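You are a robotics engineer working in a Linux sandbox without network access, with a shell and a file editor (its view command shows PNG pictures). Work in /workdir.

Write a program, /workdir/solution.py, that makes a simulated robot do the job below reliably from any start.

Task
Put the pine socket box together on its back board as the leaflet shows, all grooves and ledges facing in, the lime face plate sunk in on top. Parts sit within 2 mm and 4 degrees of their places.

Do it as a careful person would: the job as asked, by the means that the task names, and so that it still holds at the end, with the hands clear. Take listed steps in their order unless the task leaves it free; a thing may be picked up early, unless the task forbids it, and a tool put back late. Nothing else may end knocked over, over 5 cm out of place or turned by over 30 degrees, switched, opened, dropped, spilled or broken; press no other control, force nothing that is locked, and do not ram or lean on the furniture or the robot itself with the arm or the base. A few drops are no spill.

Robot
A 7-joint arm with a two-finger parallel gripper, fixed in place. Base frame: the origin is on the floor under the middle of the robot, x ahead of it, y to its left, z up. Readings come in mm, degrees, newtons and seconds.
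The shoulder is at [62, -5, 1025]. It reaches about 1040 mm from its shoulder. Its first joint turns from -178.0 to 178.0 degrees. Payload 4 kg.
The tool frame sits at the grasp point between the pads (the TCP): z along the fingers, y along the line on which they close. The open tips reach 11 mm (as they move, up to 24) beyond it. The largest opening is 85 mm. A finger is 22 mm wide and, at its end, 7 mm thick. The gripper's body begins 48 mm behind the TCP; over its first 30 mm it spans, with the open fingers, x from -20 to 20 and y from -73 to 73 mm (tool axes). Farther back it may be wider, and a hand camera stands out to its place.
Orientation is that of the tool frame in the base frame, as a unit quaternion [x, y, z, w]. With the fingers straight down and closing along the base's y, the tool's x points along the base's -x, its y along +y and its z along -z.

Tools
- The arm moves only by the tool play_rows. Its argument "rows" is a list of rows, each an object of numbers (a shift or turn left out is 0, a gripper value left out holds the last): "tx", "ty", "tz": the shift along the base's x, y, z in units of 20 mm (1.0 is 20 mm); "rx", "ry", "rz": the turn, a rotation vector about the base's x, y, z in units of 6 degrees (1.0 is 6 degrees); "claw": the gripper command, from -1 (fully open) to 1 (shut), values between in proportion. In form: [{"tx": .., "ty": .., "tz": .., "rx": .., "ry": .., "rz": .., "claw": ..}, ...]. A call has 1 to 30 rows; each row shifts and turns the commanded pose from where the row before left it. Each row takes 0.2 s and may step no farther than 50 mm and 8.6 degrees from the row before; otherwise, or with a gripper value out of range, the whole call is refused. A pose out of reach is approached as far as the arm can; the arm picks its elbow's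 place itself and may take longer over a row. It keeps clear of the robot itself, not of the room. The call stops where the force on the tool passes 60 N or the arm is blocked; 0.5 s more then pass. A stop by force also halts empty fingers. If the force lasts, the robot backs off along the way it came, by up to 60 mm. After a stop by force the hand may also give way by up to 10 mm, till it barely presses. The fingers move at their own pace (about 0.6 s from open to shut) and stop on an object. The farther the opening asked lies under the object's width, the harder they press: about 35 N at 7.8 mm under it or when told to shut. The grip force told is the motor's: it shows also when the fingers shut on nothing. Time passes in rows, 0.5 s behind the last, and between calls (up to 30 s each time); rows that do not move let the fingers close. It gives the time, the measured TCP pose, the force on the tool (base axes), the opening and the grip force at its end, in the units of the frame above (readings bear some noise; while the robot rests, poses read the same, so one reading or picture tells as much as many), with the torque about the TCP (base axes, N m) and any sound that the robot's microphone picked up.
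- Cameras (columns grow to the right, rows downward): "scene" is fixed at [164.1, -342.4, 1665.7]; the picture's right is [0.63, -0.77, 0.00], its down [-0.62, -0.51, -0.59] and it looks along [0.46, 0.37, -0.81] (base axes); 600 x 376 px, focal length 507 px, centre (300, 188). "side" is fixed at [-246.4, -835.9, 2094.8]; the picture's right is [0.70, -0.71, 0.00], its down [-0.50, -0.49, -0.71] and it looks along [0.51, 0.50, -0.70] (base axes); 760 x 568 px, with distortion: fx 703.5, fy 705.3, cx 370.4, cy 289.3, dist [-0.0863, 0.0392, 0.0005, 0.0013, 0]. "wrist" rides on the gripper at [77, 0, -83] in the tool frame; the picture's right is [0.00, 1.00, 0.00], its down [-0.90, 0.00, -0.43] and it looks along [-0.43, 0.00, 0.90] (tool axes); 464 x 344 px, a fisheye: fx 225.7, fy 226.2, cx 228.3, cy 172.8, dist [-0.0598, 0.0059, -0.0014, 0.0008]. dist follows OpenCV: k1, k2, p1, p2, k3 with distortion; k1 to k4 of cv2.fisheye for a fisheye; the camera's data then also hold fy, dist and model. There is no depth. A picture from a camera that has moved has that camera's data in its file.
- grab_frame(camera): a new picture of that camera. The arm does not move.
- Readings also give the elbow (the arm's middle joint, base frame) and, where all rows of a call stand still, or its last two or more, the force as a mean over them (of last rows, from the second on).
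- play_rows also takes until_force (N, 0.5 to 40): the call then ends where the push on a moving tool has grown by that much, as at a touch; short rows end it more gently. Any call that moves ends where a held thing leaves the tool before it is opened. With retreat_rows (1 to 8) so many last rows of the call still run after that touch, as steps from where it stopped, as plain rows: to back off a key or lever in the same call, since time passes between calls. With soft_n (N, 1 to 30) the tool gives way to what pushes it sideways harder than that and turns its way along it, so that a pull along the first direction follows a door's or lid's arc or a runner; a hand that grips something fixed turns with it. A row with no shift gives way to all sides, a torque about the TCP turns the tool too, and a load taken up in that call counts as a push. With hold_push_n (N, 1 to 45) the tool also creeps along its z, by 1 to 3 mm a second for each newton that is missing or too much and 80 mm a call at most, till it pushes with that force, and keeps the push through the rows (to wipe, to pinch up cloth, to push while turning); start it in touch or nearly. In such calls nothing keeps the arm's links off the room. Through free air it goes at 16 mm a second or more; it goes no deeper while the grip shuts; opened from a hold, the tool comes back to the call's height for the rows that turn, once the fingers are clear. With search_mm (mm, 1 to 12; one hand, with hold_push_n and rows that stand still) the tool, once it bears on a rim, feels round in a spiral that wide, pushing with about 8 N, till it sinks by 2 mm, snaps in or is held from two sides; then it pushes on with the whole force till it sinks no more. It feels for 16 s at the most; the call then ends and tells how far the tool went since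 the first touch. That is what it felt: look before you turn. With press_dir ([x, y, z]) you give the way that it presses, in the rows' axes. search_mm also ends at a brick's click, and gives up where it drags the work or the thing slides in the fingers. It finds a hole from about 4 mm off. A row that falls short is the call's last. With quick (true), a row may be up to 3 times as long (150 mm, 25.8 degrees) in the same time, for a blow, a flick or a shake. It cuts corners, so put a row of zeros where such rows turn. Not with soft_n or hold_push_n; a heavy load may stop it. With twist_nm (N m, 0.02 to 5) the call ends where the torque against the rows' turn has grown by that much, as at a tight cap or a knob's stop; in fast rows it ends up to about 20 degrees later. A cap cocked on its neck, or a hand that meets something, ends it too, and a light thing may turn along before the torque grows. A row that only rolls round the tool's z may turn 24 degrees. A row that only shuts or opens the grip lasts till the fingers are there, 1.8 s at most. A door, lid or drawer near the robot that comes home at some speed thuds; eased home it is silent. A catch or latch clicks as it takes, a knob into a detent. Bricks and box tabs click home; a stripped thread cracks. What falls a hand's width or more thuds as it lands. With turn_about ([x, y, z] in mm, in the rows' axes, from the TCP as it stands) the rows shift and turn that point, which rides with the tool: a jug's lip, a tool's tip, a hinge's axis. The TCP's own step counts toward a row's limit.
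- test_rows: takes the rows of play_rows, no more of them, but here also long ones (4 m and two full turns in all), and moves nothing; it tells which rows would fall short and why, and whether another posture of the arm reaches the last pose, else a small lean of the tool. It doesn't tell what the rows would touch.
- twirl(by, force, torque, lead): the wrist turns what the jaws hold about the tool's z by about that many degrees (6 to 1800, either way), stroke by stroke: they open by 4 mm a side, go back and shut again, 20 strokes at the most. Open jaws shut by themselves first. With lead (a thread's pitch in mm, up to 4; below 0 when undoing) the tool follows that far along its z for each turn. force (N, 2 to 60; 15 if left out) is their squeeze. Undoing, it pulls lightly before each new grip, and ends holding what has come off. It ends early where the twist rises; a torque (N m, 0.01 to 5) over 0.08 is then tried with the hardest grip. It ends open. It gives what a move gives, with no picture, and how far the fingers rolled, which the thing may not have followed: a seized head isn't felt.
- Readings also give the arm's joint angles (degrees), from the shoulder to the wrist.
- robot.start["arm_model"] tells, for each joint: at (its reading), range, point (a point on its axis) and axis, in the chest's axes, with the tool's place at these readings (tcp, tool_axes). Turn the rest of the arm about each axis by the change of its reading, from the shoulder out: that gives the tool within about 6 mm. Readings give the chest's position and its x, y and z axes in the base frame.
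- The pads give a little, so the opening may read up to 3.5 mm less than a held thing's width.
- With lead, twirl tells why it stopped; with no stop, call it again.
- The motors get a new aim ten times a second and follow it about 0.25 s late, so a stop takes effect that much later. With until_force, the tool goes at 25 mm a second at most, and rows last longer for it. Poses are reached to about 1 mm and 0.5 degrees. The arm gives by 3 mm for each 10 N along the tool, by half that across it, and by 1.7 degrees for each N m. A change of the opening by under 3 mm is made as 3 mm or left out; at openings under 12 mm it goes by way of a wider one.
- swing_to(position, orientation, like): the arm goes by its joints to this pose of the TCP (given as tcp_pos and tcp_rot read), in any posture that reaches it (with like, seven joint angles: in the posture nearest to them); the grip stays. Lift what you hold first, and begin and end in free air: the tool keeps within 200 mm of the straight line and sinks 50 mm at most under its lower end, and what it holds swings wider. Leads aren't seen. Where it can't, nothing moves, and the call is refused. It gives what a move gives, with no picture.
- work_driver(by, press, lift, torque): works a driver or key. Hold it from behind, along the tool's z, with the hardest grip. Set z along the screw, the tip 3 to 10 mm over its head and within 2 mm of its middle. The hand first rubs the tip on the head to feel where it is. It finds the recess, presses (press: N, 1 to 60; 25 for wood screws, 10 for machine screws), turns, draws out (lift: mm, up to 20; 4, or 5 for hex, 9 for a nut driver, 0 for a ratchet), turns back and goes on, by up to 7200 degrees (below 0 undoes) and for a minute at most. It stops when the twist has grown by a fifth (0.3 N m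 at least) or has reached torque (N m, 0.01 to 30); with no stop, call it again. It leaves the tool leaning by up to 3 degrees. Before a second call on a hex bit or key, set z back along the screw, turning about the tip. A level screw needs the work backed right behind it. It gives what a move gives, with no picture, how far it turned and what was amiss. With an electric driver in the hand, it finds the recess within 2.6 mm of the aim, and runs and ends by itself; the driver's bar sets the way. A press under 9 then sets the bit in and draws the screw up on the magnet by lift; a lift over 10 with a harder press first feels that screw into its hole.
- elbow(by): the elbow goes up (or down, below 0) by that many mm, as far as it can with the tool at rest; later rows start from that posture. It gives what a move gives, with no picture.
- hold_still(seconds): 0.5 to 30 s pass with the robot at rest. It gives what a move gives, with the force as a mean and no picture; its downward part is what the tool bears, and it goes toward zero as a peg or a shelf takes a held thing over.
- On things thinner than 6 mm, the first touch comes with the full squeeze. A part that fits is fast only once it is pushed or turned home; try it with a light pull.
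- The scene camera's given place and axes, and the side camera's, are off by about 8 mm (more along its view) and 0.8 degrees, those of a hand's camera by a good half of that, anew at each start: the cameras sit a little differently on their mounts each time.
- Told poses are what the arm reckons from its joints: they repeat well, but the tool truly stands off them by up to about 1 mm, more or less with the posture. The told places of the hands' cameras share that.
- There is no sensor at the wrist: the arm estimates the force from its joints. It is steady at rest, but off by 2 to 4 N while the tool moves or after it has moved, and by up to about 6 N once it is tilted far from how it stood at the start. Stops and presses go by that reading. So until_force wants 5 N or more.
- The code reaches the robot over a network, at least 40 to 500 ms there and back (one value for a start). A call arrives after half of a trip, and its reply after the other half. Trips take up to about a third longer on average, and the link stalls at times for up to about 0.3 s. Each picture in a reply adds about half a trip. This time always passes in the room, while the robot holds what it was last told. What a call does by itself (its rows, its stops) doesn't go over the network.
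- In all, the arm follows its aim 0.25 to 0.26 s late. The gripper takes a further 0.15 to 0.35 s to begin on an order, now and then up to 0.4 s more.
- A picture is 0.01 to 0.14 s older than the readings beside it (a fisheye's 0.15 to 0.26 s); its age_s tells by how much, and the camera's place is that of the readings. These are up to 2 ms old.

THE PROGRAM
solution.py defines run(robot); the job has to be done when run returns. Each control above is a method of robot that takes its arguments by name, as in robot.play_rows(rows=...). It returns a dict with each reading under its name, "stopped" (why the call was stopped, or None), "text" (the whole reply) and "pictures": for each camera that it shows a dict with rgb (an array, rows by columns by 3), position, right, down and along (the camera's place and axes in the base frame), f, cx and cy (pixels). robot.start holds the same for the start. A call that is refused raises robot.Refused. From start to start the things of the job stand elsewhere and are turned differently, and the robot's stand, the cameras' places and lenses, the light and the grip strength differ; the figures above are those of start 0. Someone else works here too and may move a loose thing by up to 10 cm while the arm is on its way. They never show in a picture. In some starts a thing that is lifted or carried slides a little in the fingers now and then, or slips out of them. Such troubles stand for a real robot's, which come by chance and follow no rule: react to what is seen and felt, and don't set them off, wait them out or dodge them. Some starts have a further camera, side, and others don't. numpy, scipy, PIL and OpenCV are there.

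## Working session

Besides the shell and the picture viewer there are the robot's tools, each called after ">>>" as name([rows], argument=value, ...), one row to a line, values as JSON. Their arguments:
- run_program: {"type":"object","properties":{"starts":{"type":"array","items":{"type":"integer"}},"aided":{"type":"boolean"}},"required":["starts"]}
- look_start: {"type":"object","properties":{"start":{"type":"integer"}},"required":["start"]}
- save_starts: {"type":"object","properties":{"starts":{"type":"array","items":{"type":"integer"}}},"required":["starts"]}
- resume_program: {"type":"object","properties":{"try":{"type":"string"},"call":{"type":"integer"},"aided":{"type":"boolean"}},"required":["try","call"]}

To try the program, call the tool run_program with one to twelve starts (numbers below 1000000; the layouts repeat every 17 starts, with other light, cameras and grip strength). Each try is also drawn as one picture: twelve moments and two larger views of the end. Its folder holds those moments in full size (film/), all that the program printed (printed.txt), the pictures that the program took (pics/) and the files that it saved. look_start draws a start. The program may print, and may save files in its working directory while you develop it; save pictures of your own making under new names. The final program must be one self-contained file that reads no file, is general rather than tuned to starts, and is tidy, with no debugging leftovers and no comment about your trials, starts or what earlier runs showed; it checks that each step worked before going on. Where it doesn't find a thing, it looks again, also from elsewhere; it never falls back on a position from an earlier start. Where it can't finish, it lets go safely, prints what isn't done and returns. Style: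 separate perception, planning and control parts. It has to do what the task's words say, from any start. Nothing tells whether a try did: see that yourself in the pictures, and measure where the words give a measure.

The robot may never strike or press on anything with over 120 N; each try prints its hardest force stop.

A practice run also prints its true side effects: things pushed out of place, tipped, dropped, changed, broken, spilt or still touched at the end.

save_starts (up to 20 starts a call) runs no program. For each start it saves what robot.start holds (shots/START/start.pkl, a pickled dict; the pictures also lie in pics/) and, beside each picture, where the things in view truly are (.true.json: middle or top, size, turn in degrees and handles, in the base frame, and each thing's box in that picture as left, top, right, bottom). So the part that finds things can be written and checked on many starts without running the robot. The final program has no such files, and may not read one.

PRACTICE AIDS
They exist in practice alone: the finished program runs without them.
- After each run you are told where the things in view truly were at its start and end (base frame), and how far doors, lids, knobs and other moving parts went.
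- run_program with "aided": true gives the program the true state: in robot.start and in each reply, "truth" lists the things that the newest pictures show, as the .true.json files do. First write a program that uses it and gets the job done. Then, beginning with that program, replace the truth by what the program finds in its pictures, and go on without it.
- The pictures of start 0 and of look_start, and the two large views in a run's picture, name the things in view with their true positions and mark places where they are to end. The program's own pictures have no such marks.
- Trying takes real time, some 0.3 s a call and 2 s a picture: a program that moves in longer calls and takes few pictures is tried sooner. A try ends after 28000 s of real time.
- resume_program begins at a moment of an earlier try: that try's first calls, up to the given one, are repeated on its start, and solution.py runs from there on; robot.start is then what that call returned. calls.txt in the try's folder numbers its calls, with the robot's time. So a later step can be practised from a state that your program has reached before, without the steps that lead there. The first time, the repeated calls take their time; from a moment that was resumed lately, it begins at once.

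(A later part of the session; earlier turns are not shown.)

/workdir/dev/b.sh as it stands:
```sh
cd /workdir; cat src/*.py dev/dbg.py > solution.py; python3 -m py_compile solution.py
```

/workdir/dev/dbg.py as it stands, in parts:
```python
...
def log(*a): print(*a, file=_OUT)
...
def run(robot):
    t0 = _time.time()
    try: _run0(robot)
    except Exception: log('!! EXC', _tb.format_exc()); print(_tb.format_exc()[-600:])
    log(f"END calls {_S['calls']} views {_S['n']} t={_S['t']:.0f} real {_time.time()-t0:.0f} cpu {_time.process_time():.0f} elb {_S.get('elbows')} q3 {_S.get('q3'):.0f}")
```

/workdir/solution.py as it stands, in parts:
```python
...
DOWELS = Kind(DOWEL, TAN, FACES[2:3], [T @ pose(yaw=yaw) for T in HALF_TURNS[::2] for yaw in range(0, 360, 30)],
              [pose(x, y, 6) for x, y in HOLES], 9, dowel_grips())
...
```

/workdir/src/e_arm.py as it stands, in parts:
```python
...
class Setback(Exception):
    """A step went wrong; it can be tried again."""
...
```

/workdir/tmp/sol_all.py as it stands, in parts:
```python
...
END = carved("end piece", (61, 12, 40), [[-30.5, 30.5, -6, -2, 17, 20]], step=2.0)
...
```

>>> run_program(starts=[46,51,106,47,55,56,57,58], aided=true)

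```text
start 46: the program ran to its end; ended at 197 s after 81 calls; force stops 0; side effects: bx dowel is still touched; picture: runs/020_start46/film.png
truly, at the start (base frame, mm): long side middle [621.0, -290.0, 760.0], turned -176.0 degrees; end piece middle [552.0, -199.0, 760.0], turned 172.0 degrees; long side middle [641.0, -386.0, 760.0], turned -32.0 degrees; end piece middle [566.0, 98.0, 760.0], turned 130.0 degrees; lime face plate middle [564.0, 277.0, 754.0], turned -86.0 degrees; dowel block middle [510.0, -66.0, 746.0], turned -73.0 degrees; back board middle [670.0, -125.0, 749.0], turned -90.0 degrees
truly, at the end (base frame, mm): dowel middle [492.0, -8.0, 759.0], turned -73.0 degrees; dowel middle [504.0, -46.0, 759.0], turned -73.0 degrees; dowel middle [516.0, -85.0, 759.0], turned -73.0 degrees; dowel middle [528.0, -123.0, 787.0], turned -73.0 degrees; long side middle [621.0, -290.0, 760.0], turned -176.0 degrees; end piece middle [552.0, -199.0, 760.0], turned 172.0 degrees; long side middle [641.0, -386.0, 760.0], turned -32.0 degrees; end piece middle [566.0, 98.0, 760.0], turned 130.0 degrees; lime face plate middle [564.0, 277.0, 754.0], turned -86.0 degrees; dowel block middle [510.0, -66.0, 746.0], turned -73.0 degrees; back board middle [670.0, -125.0, 749.0], turned -90.0 degrees; plate rest middle [564.0, 277.0, 746.0], turned -86.0 degrees; socket box leaflet middle [753.0, 229.0, 873.0], turned -98.0 degrees; clip-in switch middle [505.0, -552.0, 750.0], turned -93.0 degrees; clip-in blank middle [600.0, -552.0, 748.0], turned -86.0 degrees; clip-in switch middle [410.0, -552.0, 750.0], turned -85.0 degrees
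truly, parts that move: brown carton right top flap turns from 90 (shut) to 0 (open) degrees: -0 at the start, -0 to -0 on the way, -0 at the end
lution.py", line 1513, in travel
    stop = self.play([path[k] for k in part], gap)
  File "solution.py", line 1496, in play
    self.reading = self.robot.play_rows(rows=rows, **options)
                   ~~~~~~~~~~~~~~~~~~~~^^^^^^^^^^^^^^^^^^^^^^
  File "solution.py", line 2043, in g
    if k == 'play_rows' and job.held is not None and CHAOS.get(job.held.kind.name) and _S['last']['finger_gap'] > 3 and 'until_force' not in kw and 'claw' not in kw['rows'][0] \
                                                                                       ~~~~~~~~~~^^^^^^^^^^^^^^
KeyError: 'finger_gap'

start 51: the program ran to its end; ended at 210 s after 80 calls; force stops 0; side effects: bx dowel is still touched; picture: runs/020_start51/film.png
truly, at the start (base frame, mm): dowel middle [510.0, 25.0, 759.0], turned -95.0 degrees; dowel middle [507.0, -15.0, 759.0], turned -95.0 degrees; dowel middle [504.0, -54.0, 759.0], turned -95.0 degrees; dowel middle [501.0, -94.0, 759.0], turned -95.0 degrees; long side middle [597.0, -189.0, 760.0], turned 166.0 degrees; end piece middle [495.0, 217.0, 760.0], turned 52.0 degrees; long side middle [692.0, -267.0, 760.0], turned 7.0 degrees; end piece middle [647.0, 363.0, 760.0], turned -159.0 degrees; lime face plate middle [580.0, 345.0, 754.0], turned -90.0 degrees; dowel block middle [506.0, -35.0, 746.0], turned -95.0 degrees; back board middle [670.0, -25.0, 749.0], turned -90.0 degrees
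truly, at the end (base frame, mm): dowel middle [511.0, 25.0, 759.0], turned -95.0 degrees; dowel middle [507.0, -15.0, 759.0], turned -95.0 degrees; dowel middle [504.0, -54.0, 759.0], turned -95.0 degrees; dowel middle [501.0, -94.0, 787.0], turned -95.0 degrees; long side middle [597.0, -189.0, 760.0], turned 166.0 degrees; end piece middle [495.0, 217.0, 760.0], turned 52.0 degrees; long side middle [692.0, -267.0, 760.0], turned 7.0 degrees; end piece middle [647.0, 363.0, 760.0], turned -159.0 degrees; lime face plate middle [580.0, 345.0, 754.0], turned -90.0 degrees; dowel block middle [506.0, -34.0, 746.0], turned -95.0 degrees; back board middle [670.0, -25.0, 749.0], turned -90.0 degrees; clip-in switch middle [505.0, -452.0, 750.0], turned -93.0 degrees; clip-in switch middle [410.0, -452.0, 750.0], turned -85.0 degrees; clip-in blank middle [600.0, -452.0, 748.0], turned -86.0 degrees; clip-in switch middle [505.0, -517.0, 750.0], turned -96.0 degrees; clip-in switch middle [410.0, -517.0, 750.0], turned -87.0 degrees
truly, parts that move: brown carton right top flap turns from 90 (shut) to 0 (open) degrees: -0 at the start, -0 to -0 on the way, -0 at the end
lution.py", line 1513, in travel
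    stop = self.play([path[k] for k in part], gap)
  File "solution.py", line 1496, in play
    self.reading = self.robot.play_rows(rows=rows, **options)
                   ~~~~~~~~~~~~~~~~~~~~^^^^^^^^^^^^^^^^^^^^^^
  File "solution.py", line 2043, in g
    if k == 'play_rows' and job.held is not None and CHAOS.get(job.held.kind.name) and _S['last']['finger_gap'] > 3 and 'until_force' not in kw and 'claw' not in kw['rows'][0] \
                                                                                       ~~~~~~~~~~^^^^^^^^^^^^^^
KeyError: 'finger_gap'

start 106: the program ran to its end; ended at 189 s after 80 calls; force stops 0; side effects: bx dowel is still touched; picture: runs/020_start106/film.png
truly, at the start (base frame, mm): long side middle [654.0, -169.0, 760.0], turned -15.0 degrees; end piece middle [494.0, -58.0, 760.0], turned -7.0 degrees; long side middle [719.0, -243.0, 760.0], turned 2.0 degrees; end piece middle [489.0, 304.0, 760.0], turned -1.0 degrees; lime face plate middle [579.0, 376.0, 754.0], turned -84.0 degrees; dowel block middle [564.0, 54.0, 746.0], turned -90.0 degrees; back board middle [670.0, 25.0, 749.0], turned -90.0 degrees
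truly, at the end (base frame, mm): dowel middle [564.0, 115.0, 759.0], turned -90.0 degrees; dowel middle [564.0, 75.0, 759.0], turned -90.0 degrees; dowel middle [565.0, 35.0, 759.0], turned -90.0 degrees; dowel middle [565.0, -5.0, 787.0], turned -90.0 degrees; long side middle [654.0, -169.0, 760.0], turned -15.0 degrees; end piece middle [494.0, -58.0, 760.0], turned -7.0 degrees; long side middle [719.0, -243.0, 760.0], turned 2.0 degrees; end piece middle [489.0, 304.0, 760.0], turned -1.0 degrees; lime face plate middle [579.0, 376.0, 754.0], turned -84.0 degrees; dowel block middle [565.0, 55.0, 746.0], turned -90.0 degrees; back board middle [670.0, 25.0, 749.0], turned -90.0 degrees; plate rest middle [579.0, 376.0, 746.0], turned -84.0 degrees; clip-in blank middle [600.0, -402.0, 748.0], turned -86.0 degrees; clip-in switch middle [505.0, -402.0, 750.0], turned -93.0 degrees; clip-in switch middle [410.0, -402.0, 750.0], turned -85.0 degrees; socket box leaflet middle [780.0, 374.0, 873.0], turned -93.0 degrees
truly, parts that move: brown carton right top flap turns from 90 (shut) to 0 (open) degrees: -0 at the start, -0 to -0 on the way, -0 at the end
lution.py", line 1513, in travel
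    stop = self.play([path[k] for k in part], gap)
  File "solution.py", line 1496, in play
    self.reading = self.robot.play_rows(rows=rows, **options)
                   ~~~~~~~~~~~~~~~~~~~~^^^^^^^^^^^^^^^^^^^^^^
  File "solution.py", line 2043, in g
    if k == 'play_rows' and job.held is not None and CHAOS.get(job.held.kind.name) and _S['last']['finger_gap'] > 3 and 'until_force' not in kw and 'claw' not in kw['rows'][0] \
                                                                                       ~~~~~~~~~~^^^^^^^^^^^^^^
KeyError: 'finger_gap'

start 47: the program ran to its end; ended at 177 s after 78 calls; force stops 0; side effects: bx dowel is still touched; picture: runs/020_start47/film.png
truly, at the start (base frame, mm): long side middle [774.0, -290.0, 760.0], turned 174.0 degrees; end piece middle [630.0, 43.0, 760.0], turned 176.0 degrees; long side middle [629.0, -392.0, 760.0], turned -28.0 degrees; end piece middle [556.0, 80.0, 760.0], turned -85.0 degrees; lime face plate middle [602.0, 262.0, 754.0], turned -70.0 degrees; plate rest middle [602.0, 262.0, 746.0], turned -70.0 degrees
truly, at the end (base frame, mm): dowel middle [583.0, -28.0, 759.0], turned -107.0 degrees; dowel middle [571.0, -66.0, 759.0], turned -107.0 degrees; dowel middle [560.0, -104.0, 759.0], turned -107.0 degrees; dowel middle [548.0, -142.0, 787.0], turned -107.0 degrees; long side middle [774.0, -290.0, 760.0], turned 174.0 degrees; end piece middle [630.0, 43.0, 760.0], turned 176.0 degrees; long side middle [629.0, -392.0, 760.0], turned -28.0 degrees; end piece middle [556.0, 80.0, 760.0], turned -85.0 degrees; lime face plate middle [602.0, 262.0, 754.0], turned -70.0 degrees; dowel block middle [566.0, -85.0, 746.0], turned -107.0 degrees; back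 board middle [720.0, -75.0, 749.0], turned -90.0 degrees; clip-in switch middle [555.0, -502.0, 750.0], turned -93.0 degrees; clip-in switch middle [460.0, -502.0, 750.0], turned -85.0 degrees; clip-in blank middle [650.0, -502.0, 748.0], turned -86.0 degrees; plate rest middle [602.0, 262.0, 746.0], turned -70.0 degrees; clip-in switch middle [555.0, -567.0, 750.0], turned -96.0 degrees
truly, parts that move: brown carton right top flap turns from 90 (shut) to 0 (open) degrees: -0 at the start, -0 to -0 on the way, -0 at the end
lution.py", line 1513, in travel
    stop = self.play([path[k] for k in part], gap)
  File "solution.py", line 1496, in play
    self.reading = self.robot.play_rows(rows=rows, **options)
                   ~~~~~~~~~~~~~~~~~~~~^^^^^^^^^^^^^^^^^^^^^^
  File "solution.py", line 2043, in g
    if k == 'play_rows' and job.held is not None and CHAOS.get(job.held.kind.name) and _S['last']['finger_gap'] > 3 and 'until_force' not in kw and 'claw' not in kw['rows'][0] \
                                                                                       ~~~~~~~~~~^^^^^^^^^^^^^^
KeyError: 'finger_gap'

start 55: the program ran to its end; ended at 219 s after 80 calls; force stops 0; side effects: bx dowel is still touched; picture: runs/020_start55/film.png
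truly, at the start (base frame, mm): dowel middle [564.0, 114.0, 759.0], turned -90.0 degrees; dowel middle [564.0, 74.0, 759.0], turned -90.0 degrees; dowel middle [565.0, 34.0, 759.0], turned -90.0 degrees; dowel middle [565.0, -6.0, 759.0], turned -90.0 degrees; long side middle [654.0, -169.0, 760.0], turned -15.0 degrees; end piece middle [494.0, -58.0, 760.0], turned -7.0 degrees; long side middle [719.0, -242.0, 760.0], turned 2.0 degrees; end piece middle [489.0, 304.0, 760.0], turned -1.0 degrees; lime face plate middle [579.0, 376.0, 754.0], turned -84.0 degrees; clip-in switch middle [410.0, -402.0, 750.0], turned -85.0 degrees; clip-in switch middle [505.0, -402.0, 750.0], turned -93.0 degrees; clip-in switch middle [410.0, -467.0, 750.0], turned -87.0 degrees; clip-in switch middle [505.0, -467.0, 750.0], turned -96.0 degrees; clip-in blank middle [600.0, -402.0, 748.0], turned -86.0 degrees; clip-in switch middle [600.0, -467.0, 750.0], turned -90.0 degrees; blue fuse middle [380.0, -605.0, 753.0], turned -82.0 degrees
truly, at the end (base frame, mm): dowel middle [564.0, 114.0, 759.0], turned -90.0 degrees; dowel middle [564.0, 74.0, 759.0], turned -90.0 degrees; dowel middle [565.0, 34.0, 759.0], turned -90.0 degrees; dowel middle [565.0, -5.0, 787.0], turned -90.0 degrees; long side middle [654.0, -169.0, 760.0], turned -15.0 degrees; end piece middle [494.0, -58.0, 760.0], turned -7.0 degrees; long side middle [719.0, -242.0, 760.0], turned 2.0 degrees; end piece middle [489.0, 304.0, 760.0], turned -1.0 degrees; lime face plate middle [579.0, 376.0, 754.0], turned -84.0 degrees; dowel block middle [564.0, 54.0, 746.0], turned -90.0 degrees; back board middle [670.0, 25.0, 749.0], turned -90.0 degrees; plate rest middle [579.0, 376.0, 746.0], turned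 -84.0 degrees; clip-in blank middle [600.0, -402.0, 748.0], turned -86.0 degrees; clip-in switch middle [505.0, -402.0, 750.0], turned -93.0 degrees; clip-in switch middle [410.0, -402.0, 750.0], turned -85.0 degrees; socket box leaflet middle [780.0, 374.0, 873.0], turned -93.0 degrees
truly, parts that move: brown carton right top flap turns from 90 (shut) to 0 (open) degrees: -0 at the start, -0 to -0 on the way, -0 at the end
lution.py", line 1513, in travel
    stop = self.play([path[k] for k in part], gap)
  File "solution.py", line 1496, in play
    self.reading = self.robot.play_rows(rows=rows, **options)
                   ~~~~~~~~~~~~~~~~~~~~^^^^^^^^^^^^^^^^^^^^^^
  File "solution.py", line 2043, in g
    if k == 'play_rows' and job.held is not None and CHAOS.get(job.held.kind.name) and _S['last']['finger_gap'] > 3 and 'until_force' not in kw and 'claw' not in kw['rows'][0] \
                                                                                       ~~~~~~~~~~^^^^^^^^^^^^^^
KeyError: 'finger_gap'

start 56: the program ran to its end; ended at 179 s after 79 calls; force stops 0; side effects: bx dowel is still touched; picture: runs/020_start56/film.png
truly, at the start (base frame, mm): dowel middle [601.0, -17.0, 759.0], turned -112.0 degrees; dowel middle [586.0, -54.0, 759.0], turned -112.0 degrees; long side middle [726.0, -209.0, 760.0], turned -153.0 degrees; end piece middle [528.0, 348.0, 760.0], turned 174.0 degrees; long side middle [652.0, -333.0, 760.0], turned -170.0 degrees; end piece middle [606.0, 87.0, 760.0], turned 85.0 degrees; lime face plate middle [615.0, 267.0, 754.0], turned -100.0 degrees; clip-in switch middle [460.0, -452.0, 750.0], turned -85.0 degrees; clip-in switch middle [555.0, -452.0, 750.0], turned -93.0 degrees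; clip-in switch middle [460.0, -517.0, 750.0], turned -87.0 degrees; clip-in switch middle [555.0, -517.0, 750.0], turned -96.0 degrees; clip-in blank middle [650.0, -452.0, 748.0], turned -86.0 degrees; clip-in switch middle [650.0, -517.0, 750.0], turned -90.0 degrees; dowel block middle [593.0, -36.0, 746.0], turned -112.0 degrees; blue fuse middle [430.0, -655.0, 753.0], turned -82.0 degrees
truly, at the end (base frame, mm): dowel middle [616.0, 20.0, 759.0], turned -112.0 degrees; dowel middle [601.0, -17.0, 759.0], turned -112.0 degrees; dowel middle [586.0, -54.0, 759.0], turned -112.0 degrees; dowel middle [571.0, -91.0, 787.0], turned -112.0 degrees; long side middle [726.0, -209.0, 760.0], turned -153.0 degrees; end piece middle [528.0, 348.0, 760.0], turned 174.0 degrees; long side middle [652.0, -333.0, 760.0], turned -170.0 degrees; end piece middle [606.0, 87.0, 760.0], turned 85.0 degrees; lime face plate middle [615.0, 267.0, 754.0], turned -100.0 degrees; dowel block middle [593.0, -36.0, 746.0], turned -112.0 degrees; back board middle [720.0, -25.0, 749.0], turned -90.0 degrees; clip-in switch middle [555.0, -452.0, 750.0], turned -93.0 degrees; plate rest middle [615.0, 267.0, 746.0], turned -100.0 degrees; clip-in blank middle [650.0, -452.0, 748.0], turned -86.0 degrees; clip-in switch middle [460.0, -452.0, 750.0], turned -85.0 degrees; clip-in switch middle [555.0, -517.0, 750.0], turned -96.0 degrees
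truly, parts that move: brown carton right top flap turns from 90 (shut) to 0 (open) degrees: -0 at the start, -0 to -0 on the way, -0 at the end
lution.py", line 1513, in travel
    stop = self.play([path[k] for k in part], gap)
  File "solution.py", line 1496, in play
    self.reading = self.robot.play_rows(rows=rows, **options)
                   ~~~~~~~~~~~~~~~~~~~~^^^^^^^^^^^^^^^^^^^^^^
  File "solution.py", line 2043, in g
    if k == 'play_rows' and job.held is not None and CHAOS.get(job.held.kind.name) and _S['last']['finger_gap'] > 3 and 'until_force' not in kw and 'claw' not in kw['rows'][0] \
                                                                                       ~~~~~~~~~~^^^^^^^^^^^^^^
KeyError: 'finger_gap'

start 57: the program ran to its end; ended at 200 s after 81 calls; force stops 0; side effects: bx dowel is still touched; picture: runs/020_start57/film.png
truly, at the start (base frame, mm): dowel middle [553.0, -46.0, 759.0], turned -71.0 degrees; dowel middle [566.0, -84.0, 759.0], turned -71.0 degrees; dowel middle [580.0, -122.0, 759.0], turned -71.0 degrees; long side middle [681.0, -303.0, 760.0], turned -11.0 degrees; end piece middle [620.0, 38.0, 760.0], turned 140.0 degrees; long side middle [626.0, -383.0, 760.0], turned -165.0 degrees; end piece middle [568.0, 284.0, 760.0], turned -8.0 degrees; lime face plate middle [672.0, 232.0, 754.0], turned -82.0 degrees; clip-in switch middle [460.0, -552.0, 750.0], turned -85.0 degrees; dowel block middle [573.0, -103.0, 746.0], turned -71.0 degrees; clip-in switch middle [555.0, -552.0, 750.0], turned -93.0 degrees; clip-in switch middle [460.0, -617.0, 750.0], turned -87.0 degrees; clip-in blank middle [650.0, -552.0, 748.0], turned -86.0 degrees; clip-in switch middle [555.0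, -617.0, 750.0], turned -96.0 degrees; back board middle [720.0, -125.0, 749.0], turned -90.0 degrees
truly, at the end (base frame, mm): dowel middle [553.0, -46.0, 759.0], turned -71.0 degrees; dowel middle [566.0, -84.0, 759.0], turned -71.0 degrees; dowel middle [580.0, -122.0, 759.0], turned -71.0 degrees; dowel middle [593.0, -160.0, 787.0], turned -71.0 degrees; long side middle [681.0, -303.0, 760.0], turned -11.0 degrees; end piece middle [620.0, 38.0, 760.0], turned 140.0 degrees; long side middle [626.0, -383.0, 760.0], turned -165.0 degrees; end piece middle [568.0, 284.0, 760.0], turned -8.0 degrees; lime face plate middle [672.0, 232.0, 754.0], turned -82.0 degrees; dowel block middle [573.0, -103.0, 746.0], turned -71.0 degrees; back board middle [720.0, -125.0, 749.0], turned -90.0 degrees; clip-in switch middle [555.0, -552.0, 750.0], turned -93.0 degrees; clip-in blank middle [650.0, -552.0, 748.0], turned -86.0 degrees; plate rest middle [672.0, 232.0, 746.0], turned -82.0 degrees; clip-in switch middle [460.0, -552.0, 750.0], turned -85.0 degrees
truly, parts that move: brown carton right top flap turns from 90 (shut) to 0 (open) degrees: -0 at the start, -0 to -0 on the way, -0 at the end
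lution.py", line 1513, in travel
    stop = self.play([path[k] for k in part], gap)
  File "solution.py", line 1496, in play
    self.reading = self.robot.play_rows(rows=rows, **options)
                   ~~~~~~~~~~~~~~~~~~~~^^^^^^^^^^^^^^^^^^^^^^
  File "solution.py", line 2043, in g
    if k == 'play_rows' and job.held is not None and CHAOS.get(job.held.kind.name) and _S['last']['finger_gap'] > 3 and 'until_force' not in kw and 'claw' not in kw['rows'][0] \
                                                                                       ~~~~~~~~~~^^^^^^^^^^^^^^
KeyError: 'finger_gap'

start 58: the program ran to its end; ended at 195 s after 80 calls; force stops 0; side effects: bx dowel is still touched; picture: runs/020_start58/film.png
truly, at the start (base frame, mm): long side middle [679.0, -279.0, 760.0], turned -14.0 degrees; end piece middle [617.0, 192.0, 760.0], turned -171.0 degrees; long side middle [580.0, -377.0, 760.0], turned -3.0 degrees; end piece middle [587.0, 64.0, 760.0], turned 147.0 degrees; lime face plate middle [523.0, 260.0, 754.0], turned -78.0 degrees; clip-in switch middle [410.0, -502.0, 750.0], turned -85.0 degrees; clip-in switch middle [410.0, -567.0, 750.0], turned -87.0 degrees; clip-in switch middle [505.0, -502.0, 750.0], turned -93.0 degrees
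truly, at the end (base frame, mm): dowel middle [561.0, -130.0, 787.0], turned -60.0 degrees; long side middle [679.0, -279.0, 760.0], turned -14.0 degrees; end piece middle [617.0, 192.0, 760.0], turned -171.0 degrees; long side middle [580.0, -377.0, 760.0], turned -3.0 degrees; end piece middle [587.0, 64.0, 760.0], turned 147.0 degrees; lime face plate middle [523.0, 260.0, 754.0], turned -78.0 degrees; dowel block middle [531.0, -77.0, 746.0], turned -60.0 degrees; back board middle [670.0, -75.0, 749.0], turned -90.0 degrees; clip-in blank middle [600.0, -502.0, 748.0], turned -86.0 degrees; clip-in switch middle [505.0, -502.0, 750.0], turned -93.0 degrees; plate rest middle [523.0, 260.0, 746.0], turned -78.0 degrees; clip-in switch middle [410.0, -502.0, 750.0], turned -85.0 degrees; clip-in switch middle [600.0, -567.0, 750.0], turned -90.0 degrees; clip-in switch middle [505.0, -567.0, 750.0], turned -96.0 degrees
truly, parts that move: brown carton right top flap turns from 90 (shut) to 0 (open) degrees: -0 at the start, -0 to -0 on the way, -0 at the end
lution.py", line 1513, in travel
    stop = self.play([path[k] for k in part], gap)
  File "solution.py", line 1496, in play
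    self.reading = self.robot.play_rows(rows=rows, **options)
                   ~~~~~~~~~~~~~~~~~~~~^^^^^^^^^^^^^^^^^^^^^^
  File "solution.py", line 2043, in g
    if k == 'play_rows' and job.held is not None and CHAOS.get(job.held.kind.name) and _S['last']['finger_gap'] > 3 and 'until_force' not in kw and 'claw' not in kw['rows'][0] \
                                                                                       ~~~~~~~~~~^^^^^^^^^^^^^^
KeyError: 'finger_gap'
```

```bash
cd /workdir; head -9 runs/020_start46/q.txt; grep -h END runs/020*/log.txt; sed -i "s/_S\['last'\]\['finger_gap'\]/job.arm.gap/g; s/print(_tb.format_exc()\[-600:\])/print('EXC')/" dev/dbg.py; rm -rf runs/020*; sh dev/b.sh; cat >> solution.py <<'E'
CHAOS = {'dowel': (0.45, 4)}
STEPS = (DOWELS,)
E
```

```text
1 play_rows survey [120. -45.  79.  91.  45.  97. 141.] [ 218. -248. 1326.] [ 458.  -49. 1059.]
2 play_rows survey [118. -31.  97.  91.  31.  86.  86.] [ 171. -178. 1390.] [ 457.  -50. 1059.]
3 elbow survey [147. -14. 151.  90.   7.  78. 113.] [ 150.  -38. 1435.] [ 457.  -50. 1060.]
4 play_rows survey [141. -14. 143.  90.   9.  78.  40.] [ 149.  -51. 1433.] [ 458.  -50. 1060.]
5 play_rows survey [141. -10. 145.  87.   6.  84.  -3.] [ 125.  -32. 1440.] [ 438.  -48. 1100.]
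6 swing_to survey [-4.  9.  3. 86.  0. 84.  0.] [ 128.  -11. 1440.] [ 438.  -48. 1099.]
7 play_rows survey [ 28.  20. -23.  83.  10.  64.  -8.] [ 190.   62. 1420.] [ 434.  362. 1060.]
10 play_rows survey [ 11.  19. -15.  83.   6.  63.  -4.] [ 195.   20. 1423.] [ 542.  194. 1060.]
13 play_rows survey [-4. 19. -6. 83.  3. 64. -2.] [ 194.  -15. 1423.] [ 580.    1. 1061.]
END calls 80 views 19 t=188 real 332 cpu 78 elb 2 q3 142
END calls 81 views 19 t=197 real 332 cpu 80 elb 3 q3 151
END calls 78 views 19 t=177 real 311 cpu 80 elb 3 q3 38
END calls 80 views 19 t=209 real 319 cpu 78 elb 2 q3 144
END calls 80 views 19 t=218 real 333 cpu 79 elb 4 q3 43
END calls 79 views 19 t=179 real 334 cpu 81 elb 3 q3 43
END calls 81 views 19 t=199 real 335 cpu 80 elb 4 q3 43
END calls 80 views 19 t=195 real 337 cpu 81 elb 3 q3 59
```

>>> run_program(starts=[46,47,55,56], aided=true)

```text
start 46: the program ran to its end; ended at 606 s after 327 calls; force stops 0; side effects: none; picture: runs/021_start46/film.png
truly, at the start (base frame, mm): long side middle [621.0, -290.0, 760.0], turned -176.0 degrees; end piece middle [552.0, -199.0, 760.0], turned 172.0 degrees; long side middle [641.0, -386.0, 760.0], turned -32.0 degrees; end piece middle [566.0, 98.0, 760.0], turned 130.0 degrees; lime face plate middle [564.0, 277.0, 754.0], turned -86.0 degrees; dowel block middle [510.0, -66.0, 746.0], turned -73.0 degrees; back board middle [670.0, -125.0, 749.0], turned -90.0 degrees
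truly, at the end (base frame, mm): dowel middle [704.0, -184.0, 761.0], turned 157.0 degrees; dowel middle [703.0, -64.0, 761.0], turned -82.0 degrees; dowel middle [638.0, -184.0, 761.0], turned -148.0 degrees; dowel middle [638.0, -64.0, 761.0], turned -147.0 degrees; long side middle [621.0, -290.0, 760.0], turned -176.0 degrees; end piece middle [552.0, -199.0, 760.0], turned 172.0 degrees; long side middle [641.0, -386.0, 760.0], turned -32.0 degrees; end piece middle [566.0, 98.0, 760.0], turned 130.0 degrees; lime face plate middle [564.0, 277.0, 754.0], turned -86.0 degrees; back board middle [671.0, -124.0, 749.0], turned -90.0 degrees; dowel block middle [510.0, -65.0, 746.0], turned -73.0 degrees; clip-in blank middle [600.0, -552.0, 748.0], turned -86.0 degrees; socket box leaflet middle [753.0, 229.0, 873.0], turned -98.0 degrees; clip-in switch middle [505.0, -552.0, 750.0], turned -93.0 degrees
truly, parts that move: brown carton right top flap turns from 90 (shut) to 0 (open) degrees: -0 at the start, -0 to -0 on the way, -0 at the end
Trying again: the dowel has left the fingers.
Trying again: the dowel has left the fingers.
Trying again: the dowel has left the fingers.
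Trying again: the dowel has left the fingers.

start 47: the program ran to its end; ended at 685 s after 367 calls; force stops 0; side effects: none; picture: runs/021_start47/film.png
truly, at the start (base frame, mm): long side middle [774.0, -290.0, 760.0], turned 174.0 degrees; end piece middle [630.0, 43.0, 760.0], turned 176.0 degrees; long side middle [629.0, -392.0, 760.0], turned -28.0 degrees; end piece middle [556.0, 80.0, 760.0], turned -85.0 degrees; lime face plate middle [602.0, 262.0, 754.0], turned -70.0 degrees; plate rest middle [602.0, 262.0, 746.0], turned -70.0 degrees
truly, at the end (base frame, mm): dowel middle [753.0, -134.0, 761.0], turned 79.0 degrees; dowel middle [754.0, -14.0, 761.0], turned 56.0 degrees; dowel middle [687.0, -134.0, 761.0], turned -164.0 degrees; dowel middle [688.0, -14.0, 761.0], turned -109.0 degrees; long side middle [774.0, -290.0, 760.0], turned 174.0 degrees; end piece middle [630.0, 43.0, 760.0], turned 176.0 degrees; long side middle [629.0, -392.0, 760.0], turned -28.0 degrees; end piece middle [556.0, 80.0, 760.0], turned -85.0 degrees; lime face plate middle [602.0, 262.0, 754.0], turned -70.0 degrees; back board middle [720.0, -74.0, 749.0], turned -90.0 degrees; dowel block middle [566.0, -85.0, 746.0], turned -107.0 degrees; clip-in blank middle [650.0, -502.0, 748.0], turned -86.0 degrees; socket box leaflet middle [818.0, 284.0, 873.0], turned -95.0 degrees; clip-in switch middle [555.0, -502.0, 750.0], turned -93.0 degrees; plate rest middle [602.0, 262.0, 746.0], turned -70.0 degrees
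truly, parts that move: brown carton right top flap turns from 90 (shut) to 0 (open) degrees: -0 at the start, -0 to -0 on the way, -0 at the end
Trying again: the dowel has left the fingers.
Trying again: the dowel has left the fingers.
Trying again: the dowel has left the fingers.
Trying again: the dowel has left the fingers.

start 55: the program ran to its end; ended at 1683 s after 830 calls; force stops 0; side effects: none; picture: runs/021_start55/film.png
truly, at the start (base frame, mm): dowel middle [564.0, 114.0, 759.0], turned -90.0 degrees; dowel middle [564.0, 74.0, 759.0], turned -90.0 degrees; dowel middle [565.0, 34.0, 759.0], turned -90.0 degrees; dowel middle [565.0, -6.0, 759.0], turned -90.0 degrees; long side middle [654.0, -169.0, 760.0], turned -15.0 degrees; end piece middle [494.0, -58.0, 760.0], turned -7.0 degrees; long side middle [719.0, -242.0, 760.0], turned 2.0 degrees; end piece middle [489.0, 304.0, 760.0], turned -1.0 degrees; lime face plate middle [579.0, 376.0, 754.0], turned -84.0 degrees; clip-in switch middle [410.0, -402.0, 750.0], turned -85.0 degrees; clip-in switch middle [505.0, -402.0, 750.0], turned -93.0 degrees; clip-in switch middle [410.0, -467.0, 750.0], turned -87.0 degrees; clip-in switch middle [505.0, -467.0, 750.0], turned -96.0 degrees; clip-in blank middle [600.0, -402.0, 748.0], turned -86.0 degrees; clip-in switch middle [600.0, -467.0, 750.0], turned -90.0 degrees; blue fuse middle [380.0, -605.0, 753.0], turned -82.0 degrees
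truly, at the end (base frame, mm): dowel middle [564.0, 114.0, 759.0], turned -90.0 degrees; dowel middle [564.0, 74.0, 759.0], turned -90.0 degrees; dowel middle [881.0, -101.0, 743.0], turned -6.0 degrees; dowel middle [635.0, 81.0, 767.0], turned -150.0 degrees; long side middle [654.0, -169.0, 760.0], turned -15.0 degrees; end piece middle [494.0, -58.0, 760.0], turned -7.0 degrees; long side middle [719.0, -242.0, 760.0], turned 2.0 degrees; end piece middle [489.0, 304.0, 760.0], turned -1.0 degrees; lime face plate middle [579.0, 376.0, 754.0], turned -84.0 degrees; back board middle [667.0, 20.0, 755.0], turned -90.0 degrees; clip-in blank middle [600.0, -402.0, 748.0], turned -86.0 degrees; dowel block middle [564.0, 54.0, 746.0], turned -90.0 degrees; clip-in switch middle [600.0, -467.0, 750.0], turned -90.0 degrees; clip-in switch middle [505.0, -402.0, 750.0], turned -93.0 degrees; clip-in switch middle [505.0, -467.0, 750.0], turned -96.0 degrees
truly, parts that move: brown carton right top flap turns from 90 (shut) to 0 (open) degrees: -0 at the start, -0 to -0 on the way, -0 at the end
Trying again: the dowel has left the fingers.
Trying again: the dowel has left the fingers.
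Trying again: the dowel does not go in.
Trying again: the dowel does not go in.
Trying again: the dowel does not go in.
Trying again: the dowel has left the fingers.
Not finished: the dowel can't be taken from where it is. Not mounted: 3 x dowel.

start 56: the program ran to its end; ended at 563 s after 333 calls; force stops 0; side effects: none; picture: runs/021_start56/film.png
truly, at the start (base frame, mm): dowel middle [601.0, -17.0, 759.0], turned -112.0 degrees; dowel middle [586.0, -54.0, 759.0], turned -112.0 degrees; long side middle [726.0, -209.0, 760.0], turned -153.0 degrees; end piece middle [528.0, 348.0, 760.0], turned 174.0 degrees; long side middle [652.0, -333.0, 760.0], turned -170.0 degrees; end piece middle [606.0, 87.0, 760.0], turned 85.0 degrees; lime face plate middle [615.0, 267.0, 754.0], turned -100.0 degrees; clip-in switch middle [460.0, -452.0, 750.0], turned -85.0 degrees; clip-in switch middle [555.0, -452.0, 750.0], turned -93.0 degrees; clip-in switch middle [460.0, -517.0, 750.0], turned -87.0 degrees; clip-in switch middle [555.0, -517.0, 750.0], turned -96.0 degrees; clip-in blank middle [650.0, -452.0, 748.0], turned -86.0 degrees; clip-in switch middle [650.0, -517.0, 750.0], turned -90.0 degrees; dowel block middle [593.0, -36.0, 746.0], turned -112.0 degrees; blue fuse middle [430.0, -655.0, 753.0], turned -82.0 degrees
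truly, at the end (base frame, mm): dowel middle [754.0, -85.0, 761.0], turned -49.0 degrees; dowel middle [754.0, 35.0, 761.0], turned 135.0 degrees; dowel middle [688.0, -84.0, 761.0], turned 30.0 degrees; dowel middle [688.0, 36.0, 761.0], turned -60.0 degrees; long side middle [726.0, -209.0, 760.0], turned -153.0 degrees; end piece middle [528.0, 348.0, 760.0], turned 174.0 degrees; long side middle [652.0, -333.0, 760.0], turned -170.0 degrees; end piece middle [606.0, 87.0, 760.0], turned 85.0 degrees; lime face plate middle [615.0, 267.0, 754.0], turned -100.0 degrees; back board middle [721.0, -25.0, 749.0], turned -90.0 degrees; dowel block middle [595.0, -34.0, 746.0], turned -112.0 degrees; plate rest middle [615.0, 267.0, 746.0], turned -100.0 degrees; clip-in blank middle [650.0, -452.0, 748.0], turned -86.0 degrees; socket box leaflet middle [826.0, 341.0, 873.0], turned -90.0 degrees; clip-in switch middle [555.0, -452.0, 750.0], turned -93.0 degrees
truly, parts that move: brown carton right top flap turns from 90 (shut) to 0 (open) degrees: -0 at the start, -0 to -0 on the way, -0 at the end
Trying again: the dowel has left the fingers.
Trying again: the dowel has left the fingers.
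Trying again: the dowel has left the fingers.
```

```bash
cd /workdir; cat > dev/ev.sh <<'E'
for d in /workdir/runs/$1*; do echo "== $d $(tail -1 $d/log.txt)"; grep -E "CHAOS|hunt|PRESS|SETDOWN|!! (St|UN|EXC)|!! Setback.*(miss|met|go in|way|stopped|stay|turned)|pick .*(False|low True)|^  lower" $d/log.txt | sed -E 's/^  lower (T|F).*/\1/; s/ +/ /g' | awk '/^[TF]$/{printf "%s",$0; n=1; next} {if(n)print ""; n=0; print substr($0,1,150)} END{if(n)print ""}' | head -${2:-30}; done
E
sh dev/ev.sh 021 24
```

```text
== /workdir/runs/021_start46 END calls 327 views 63 t=606 real 402 cpu 142 elb 15 q3 151
 pick #70 cost 0.1 w6/24 low False final True at [ 528.13 -123.52 784.09 -162.58 -0. 0. ]
!! CHAOS dowel in insert gap 0.0
 hunt dowel v19x4 0.81 [637.79 -65.36 762.31 90.23 0.11 -1.64] | true-mine [-0.79 0.36 -1.31] yaw 122.8 tilt 0
 PRESS [ 0.34 -0.45 0.57 0.08 0.06 -1.62]
 pick #112 cost 0.1 w6/24 low False final True at [516.53 -84.93 784.09 107.26 0.01 0. ]
!! CHAOS dowel in insert gap 0.0
 hunt dowel v27x4 0.71 [ 623.35 -172.88 758.95 165.02 -0. 0. ] | true-mine [-0.35 0.88 -0.95] yaw -118.0 tilt 0
 pick #151 cost 1.3 w6/24 low False final True at [ 623.22 -172.06 783.24 74.96 -0. -0. ]
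T
 pick #186 cost 0.1 w6/24 low False final True at [ 505.35 -48.43 784.09 -102.68 -0.01 0. ]
!! CHAOS dowel in insert gap 0.0
 hunt dowel v40x4 0.74 [537.16 -49.82 755.8 158.29 0. 0. ] | true-mine [-1.16 0.82 -0.8 ] yaw 95.7 tilt 0
 pick #224 cost 1.3 w6/24 low False final True at [537.76 -49.18 780.09 38.33 0. -0. ]
T
 pick #257 cost 0.1 w6/24 low False final True at [493.26 -8.5 784.08 47.26 0. -0.01]
!! CHAOS dowel in insert gap 0.0
 hunt dowel v53x4 0.70 [512.85 -24.86 767.82 152.67 -0. 0. ] | true-mine [-0.85 0.86 -0.82] yaw 155.3 tilt 0
 pick #296 cost 0.1 w6/24 low False final True at [512.88 -24.37 792.1 92.44 0. -0. ]
T
== /workdir/runs/021_start47 END calls 367 views 72 t=685 real 477 cpu 190 elb 18 q3 42
 pick #68 cost 0.1 w6/24 low False final True at [ 548.69 -141.91 782.68 163.34 -0.01 -0. ]
!! CHAOS dowel in insert gap 0.0
 hunt dowel v19x4 0.69 [629.12 -54.51 742.4 -37.83 90. 0. ] | true-mine [-0.12 -0.49 0.6 ] yaw -90.2 tilt 90
 hunt dowel v19x8 0.63 [629.12 -54.22 742.4 -37.22 90. 0. ] | true-mine [-0.12 -0.78 0.6 ] yaw -90.8 tilt 90
 pick #119 cost 22.6 w6/24 low True final False at [629.11 -54.39 764.09 142.6 -0. 0. ]
 SETDOWN [ 540.5 -253.5 742.4 135. 90. 0. ]
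 pick #151 cost 10.3 w6/24 low True final True at [ 525.88 -235.87 765.03 -45.51 -44.94 0.02]
T
 pick #189 cost 0.1 w6/24 low False final True at [ 560.33 -103.81 782.69 -76.69 0.01 -0.01]
!! CHAOS dowel in insert gap 0.0
 hunt dowel v41x4 0.78 [ 687.81 -134.25 760.99 89.9 -0.3 -0.53] | true-mine [-0.81 -0.75 0.01] yaw 106.1 tilt 0
 PRESS [-0.45 -1.05 0.55 0.05 -0.35 -0.51]
 pick #226 cost 0.2 w6/24 low False final True at [ 571.68 -65.55 782.68 -106.65 -0. -0.01]
!! CHAOS dowel in insert gap 0.0
 hunt dowel v49x4 0.77 [608.31 -55.77 754.4 96.98 0. -0. ] | true-mine [-0.31 -1.23 0.6 ] yaw 117.0 tilt 0
 pick #262 cost 1.4 w6/24 low False final True at [ 607.99 -56.14 778.69 -143.19 0. 0. ]
T
 pick #299 cost 1.4 w6/24 low False final True at [582.51 -26.86 782.68 73.54 0. 0.01]
!! CHAOS dowel in insert gap 0.0
 hunt dowel v62x4 0.70 [583.04 -26.85 758.88 73.57 1.83 1.3 ] | true-mine [-0.04 -0.15 0.12] yaw 171.5 tilt 0
 pick #338 cost 1.4 w6/24 low False final True at [583.12 -25.28 782.19 103.68 3.05 0.25]
T
== /workdir/runs/021_start55 END calls 830 views 129 t=1683 real 815 cpu 210 elb 16 q3 42
 pick #71 cost 0.1 w6/24 low False final True at [ 564.3 -5.18 782.79 -179.46 -0. -0. ]
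T
 pick #105 cost 0.1 w6/24 low False final True at [563.99 35.05 782.79 120.24 -0. -0. ]
 hunt dowel v24x4 0.73 [563.98 34.37 758.96 90.27 -0.01 -0.17] | true-mine [ 0.02 -0.37 0.04] yaw 157.7 tilt 0
 pick #136 cost 0.1 w6/24 low False final True at [563.41 35.16 783.25 120.27 0.08 -0.15]
!! CHAOS dowel in insert gap 0.0
 hunt dowel v31x4 0.73 [563.46 34.72 759.11 90.28 0.46 0.16] | true-mine [ 0.54 0.28 -0.11] yaw 164.7 tilt 0
 pick #173 cost 0.1 w6/24 low False final True at [563.18 35.71 783.4 120.27 0.32 0.37]
FFFFFFFFFFFFFFFF
!! Setback #332 v55 t=690 the dowel does not go in
 SETDOWN [ 488.5 -253.5 754.53 -120. 0.22 0.33]
 pick #353 cost 0.1 w6/24 low False final True at [ 488.74 -253.02 772.72 -119.93 1.4 -0.04]
FFFFFFFFFFFFFFFF
!! Setback #511 v77 t=1011 the dowel does not go in
 SETDOWN [ 488.5 -253.5 754.51 -119.84 -0.1 0.02]
 pick #531 cost 0.1 w6/24 low False final True at [ 489.5 -251.82 772.32 -119.68 -0.11 -0.04]
FFFFFFFFFFFFFFFF
!! Setback #689 v99 t=1330 the dowel does not go in
 SETDOWN [ 488.5 -253.5 754.52 -119.9 -0.2 -0.19]
 pick #709 cost 0.1 w6/24 low False final True at [ 489.2 -252.35 771.94 -119.75 -0.09 -0.19]
FFF
 hunt dowel v108x4 0.52 [ 692.06 -86.32 760.68 -179.78 84.68 0. ] | true-mine [-57.06 167.32 6.32] yaw 29.8 tilt 4
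 hunt dowel v108x8 0.47 [ 692.05 -86.41 760.71 -179.56 84.67 0. ] | true-mine [-57.05 167.41 6.29] yaw 29.6 tilt 4
 hunt dowel v121x4 0.57 [ 880.57 -100.13 742.5 -94.22 90. 0. ] | true-mine [ 0.43 -0.87 0.5 ] yaw 88.2 tilt 90
== /workdir/runs/021_start56 END calls 333 views 63 t=563 real 399 cpu 142 elb 13 q3 43
 pick #69 cost 0.1 w6/24 low False final True at [571.05 -90.71 782.59 157.84 -0. 0. ]
!! CHAOS dowel in insert gap 0.0
 hunt dowel v19x4 0.73 [571.28 -91.5 758.94 67.9 0.28 -0.02] | true-mine [-0.28 -0.5 0.06] yaw -179.9 tilt 0
 pick #106 cost 0.1 w6/24 low False final True at [571.22 -91.27 783.23 67.77 0.28 -0.02]
FT
 pick #149 cost 0.1 w6/24 low False final True at [586.29 -53.65 782.58 97.86 0. -0. ]
T
 pick #186 cost 0.3 w6/24 low False final True at [ 601.03 -16.8 782.58 -112.18 -0. -0. ]
!! CHAOS dowel in insert gap 0.0
 hunt dowel v39x4 0.75 [638.36 -0.6 749.13 149.81 59.76 0. ] | true-mine [-0.36 -0.4 -0.13] yaw 85.2 tilt 119
 pick #221 cost 10.1 w6/24 low True final True at [633.46 1.83 778.71 -29.58 -14.24 0.71]
FT
 pick #269 cost 0.7 w6/24 low False final True at [ 616.98 21.84 782.57 -111.93 -0.01 -0. ]
!! CHAOS dowel in insert gap 0.0
 hunt dowel v53x4 0.79 [644.16 0.55 754.3 141.65 0. 0. ] | true-mine [-0.16 -0.55 0.7 ] yaw 70.3 tilt 0
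 pick #304 cost 2.0 w6/24 low False final True at [ 644.25 0.42 778.58 -158.47 -0. 0. ]
T
```

```bash
cd /workdir; awk '/pick #71 /,/MOUNT/' runs/021_start55/log.txt | cut -c1-200 | tail -14; echo ...;  awk '/pick #105/,/hunt/' runs/021_start55/log.txt | cut -c1-200; echo ...; awk '/pick #173/,/Setback #332/' runs/021_start55/log.txt | cut -c1-190 | head -24
```

```text
  home_in err [-0.    0.11  0.03] [ 0.2   0.18 -0.29]
  hold v18 [ 0.05  0.02 -0.    0.   -0.01 -0.  ] 0.55/26 [-0.97  0.22 -0.   -0.   -0.05 -0.  ] 0.43/27 | true-mine [1.05 0.02 0.  ] yaw 89.4 tilt 0
  hold v19 [-0.69 -0.32 -0.    0.01 -0.05  0.  ] 0.57/29 [-0.95  0.22 -0.   -0.   -0.06 -0.  ] 0.52/27 | true-mine [-0.51 -0.63  0.3 ] yaw 90.0 tilt 0
  box [ 0.39 -0.07 -0.   -0.05] 0.92/153
  hold v20 [-0.4   0.14 -0.   -0.   -0.01 -0.  ] 0.50/28 [ 0.75  0.25 -0.    0.   -0.01  0.  ] 0.57/26 | true-mine [-0.49 -0.01  0.  ] yaw 90.0 tilt 0
  box [-0.36  0.11  0.    0.07] 0.90/146
  home_in err [ 0.06  0.04 -0.13] [ 0.05  0.27 -0.5 ]
    #92 t=242 10 {'until_force': 5} p=[636.2  86.5 788.7] F=[-0.6  0.2  1.7] gap=6.0  
    #93 t=244 8 {'until_force': 6} p=[636.1  86.5 785.1] F=[-1.   0.3  1.4] gap=6.0 stopped in row 8: the force on the tool changed by as much as was asked; the commanded pose now lies on the ro 
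  down 0.2 [ 0.18 -0.26  0.2  -0.13 -0.07  0.01]
  lower True [ 0.18 -0.26  0.2  -0.13 -0.07  0.01]
  release [60.29 32.87  6.2  29.87 -0.07  0.01] [-1.   0.3  1.4]
  seated True v21 [1.1  0.24 0.36 0.85 0.81 0.  ] 0.79/45 0.78/44 | true-mine [0.44 0.48 0.5 ] yaw 119.9 tilt 0
MOUNT dowel #99 t=252 q=[ 18.  48.  20.  73. -16.  62. -57.]
...
  pick #105 cost 0.1 w6/24 low False final True at [563.99  35.05 782.79 120.24  -0.    -0.  ]
    #107 t=269 5 {'until_force': 8} p=[564.   35.1 786.5] F=[0.  0.1 2.2] gap=24.0  
  home_in err [-0.    0.   -0.24] [ 0.41  0.15 -0.29]
    #113 t=278 2 {} p=[563.7  35.  811.1] F=[-0.1  0.6 -1. ] gap=0.0 stopped in row 2: the held thing left the tool; the commanded pose is now the measured one 
!! Setback #113 v24 t=278 the dowel has left the fingers
  RECOVER #113 held dowel gap 0.0 [  9.62 105.9   32.5   30.38  -0.06  -0.1 ]
MOUNT dowel #114 t=281 q=[ 16.  37.  20.  90. -15.  55. -51.]
  SEEK dowel #114 v24
    hunt dowel v24x4 0.73 [563.98  34.37 758.96  90.27  -0.01  -0.17] | true-mine [ 0.02 -0.37  0.04] yaw 157.7 tilt 0
...
  pick #173 cost 0.1 w6/24 low False final True at [563.18  35.71 783.4  120.27   0.32   0.37]
    #175 t=410 5 {'until_force': 8} p=[563.8  36.1 787. ] F=[0.5 0.2 2.1] gap=23.6  
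  home_in err [-0.09  0.03  0.14] [ 0.12 -0.21 -0.2 ]
  hold v37 [-0.35  0.16 -0.    0.    0.   -0.  ] 0.55/24 [-0.44  0.12 -0.    0.   -0.02  0.  ] 0.54/24 | true-mine [ 0.87 -0.48  0.09] yaw 134.7 tilt 1
  hold v38 [-0.28 -0.05  0.   -0.    0.03  0.  ] 0.68/23 [-0.29 -0.05  0.   -0.    0.03  0.  ] 0.68/23 | true-mine [-0.3  -0.06 -0.71] yaw 134.7 tilt 0
  box [ 0.01  0.19  0.   -0.01] 0.92/185
  hold v39 [ 0.09  0.02  0.   -0.    0.02  0.  ] 0.68/24 [ 0.08  0.02  0.   -0.    0.02  0.  ] 0.67/24 | true-mine [-0.07  0.63 -0.41] yaw 134.7 tilt 0
  box [ 0.11 -0.19  0.    0.04] 0.91/178
  home_in err [0.16 0.03 0.1 ] [ 0.22 -0.02  0.19]
    #195 t=443 10 {'until_force': 5} p=[636.5 -34.8 794. ] F=[-0.2  0.8  1.4] gap=5.6 stopped in row 9: the force on the tool changed by as much as was asked; the commanded pose now lies on 
    #196 t=446 7 {'until_force': 7} p=[636.7 -35.  794. ] F=[0.4 0.8 1.2] gap=5.6 stopped in row 7: the force on the tool changed by as much as was asked; the commanded pose now lies on the 
  lower False [ 0.03  0.26  9.    0.1   0.12 -0.1 ]
  hold v40 [-2.29 -0.12 -0.   -0.   -0.01 -0.  ] 0.46/23 [-5.67  0.12  0.    0.    0.04 -0.  ] 0.73/28 | true-mine [-3.15 -5.35 -8.38] yaw 134.2 tilt 1
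  box [ 0.01  0.09 -0.   -0.07] 0.92/174
  home_in err [ 0.06 -0.21 -0.19] [ 0.    0.56 -0.02]
    #204 t=459 10 {'until_force': 5} p=[633.6 -38.7 794.4] F=[3.  2.4 1.5] gap=5.6 stopped in row 9: the force on the tool changed by as much as was asked; the commanded pose now lies on the
    #205 t=462 7 {'until_force': 7} p=[633.6 -38.7 794.1] F=[3.4 2.5 1.6] gap=5.6 stopped in row 7: the force on the tool changed by as much as was asked; the commanded pose now lies on the 
  lower False [-0.92 -0.1   9.   -0.19  0.2   0.31]
  hold v41 [ 0.16  0.28 -0.    0.   -0.01  0.  ] 0.57/29 [ 5.11  0.07  0.    0.    0.01 -0.  ] 0.60/24 | true-mine [-2.89 -4.97 -8.68] yaw 135.0 tilt 0
  box [0. 0. 0. 0.] 0.44/174
  home_in err [-0.18  0.19 -0.09] [-0.14  0.08  3.98]
    #213 t=474 10 {'until_force': 5} p=[633.1 -40.1 801.1] F=[0.7 0.8 1.5] gap=5.6 stopped in row 4: the force on the tool changed by as much as was asked; the commanded pose now lies on the
    #214 t=477 7 {'until_force': 7} p=[633.1 -40.1 801.1] F=[0.9 0.8 1.6] gap=5.6 stopped in row 7: the force on the tool changed by as much as was asked; the commanded pose now lies on the 
  lower False [ 0.09  0.26  9.   -0.09 -0.25 -0.07]
```

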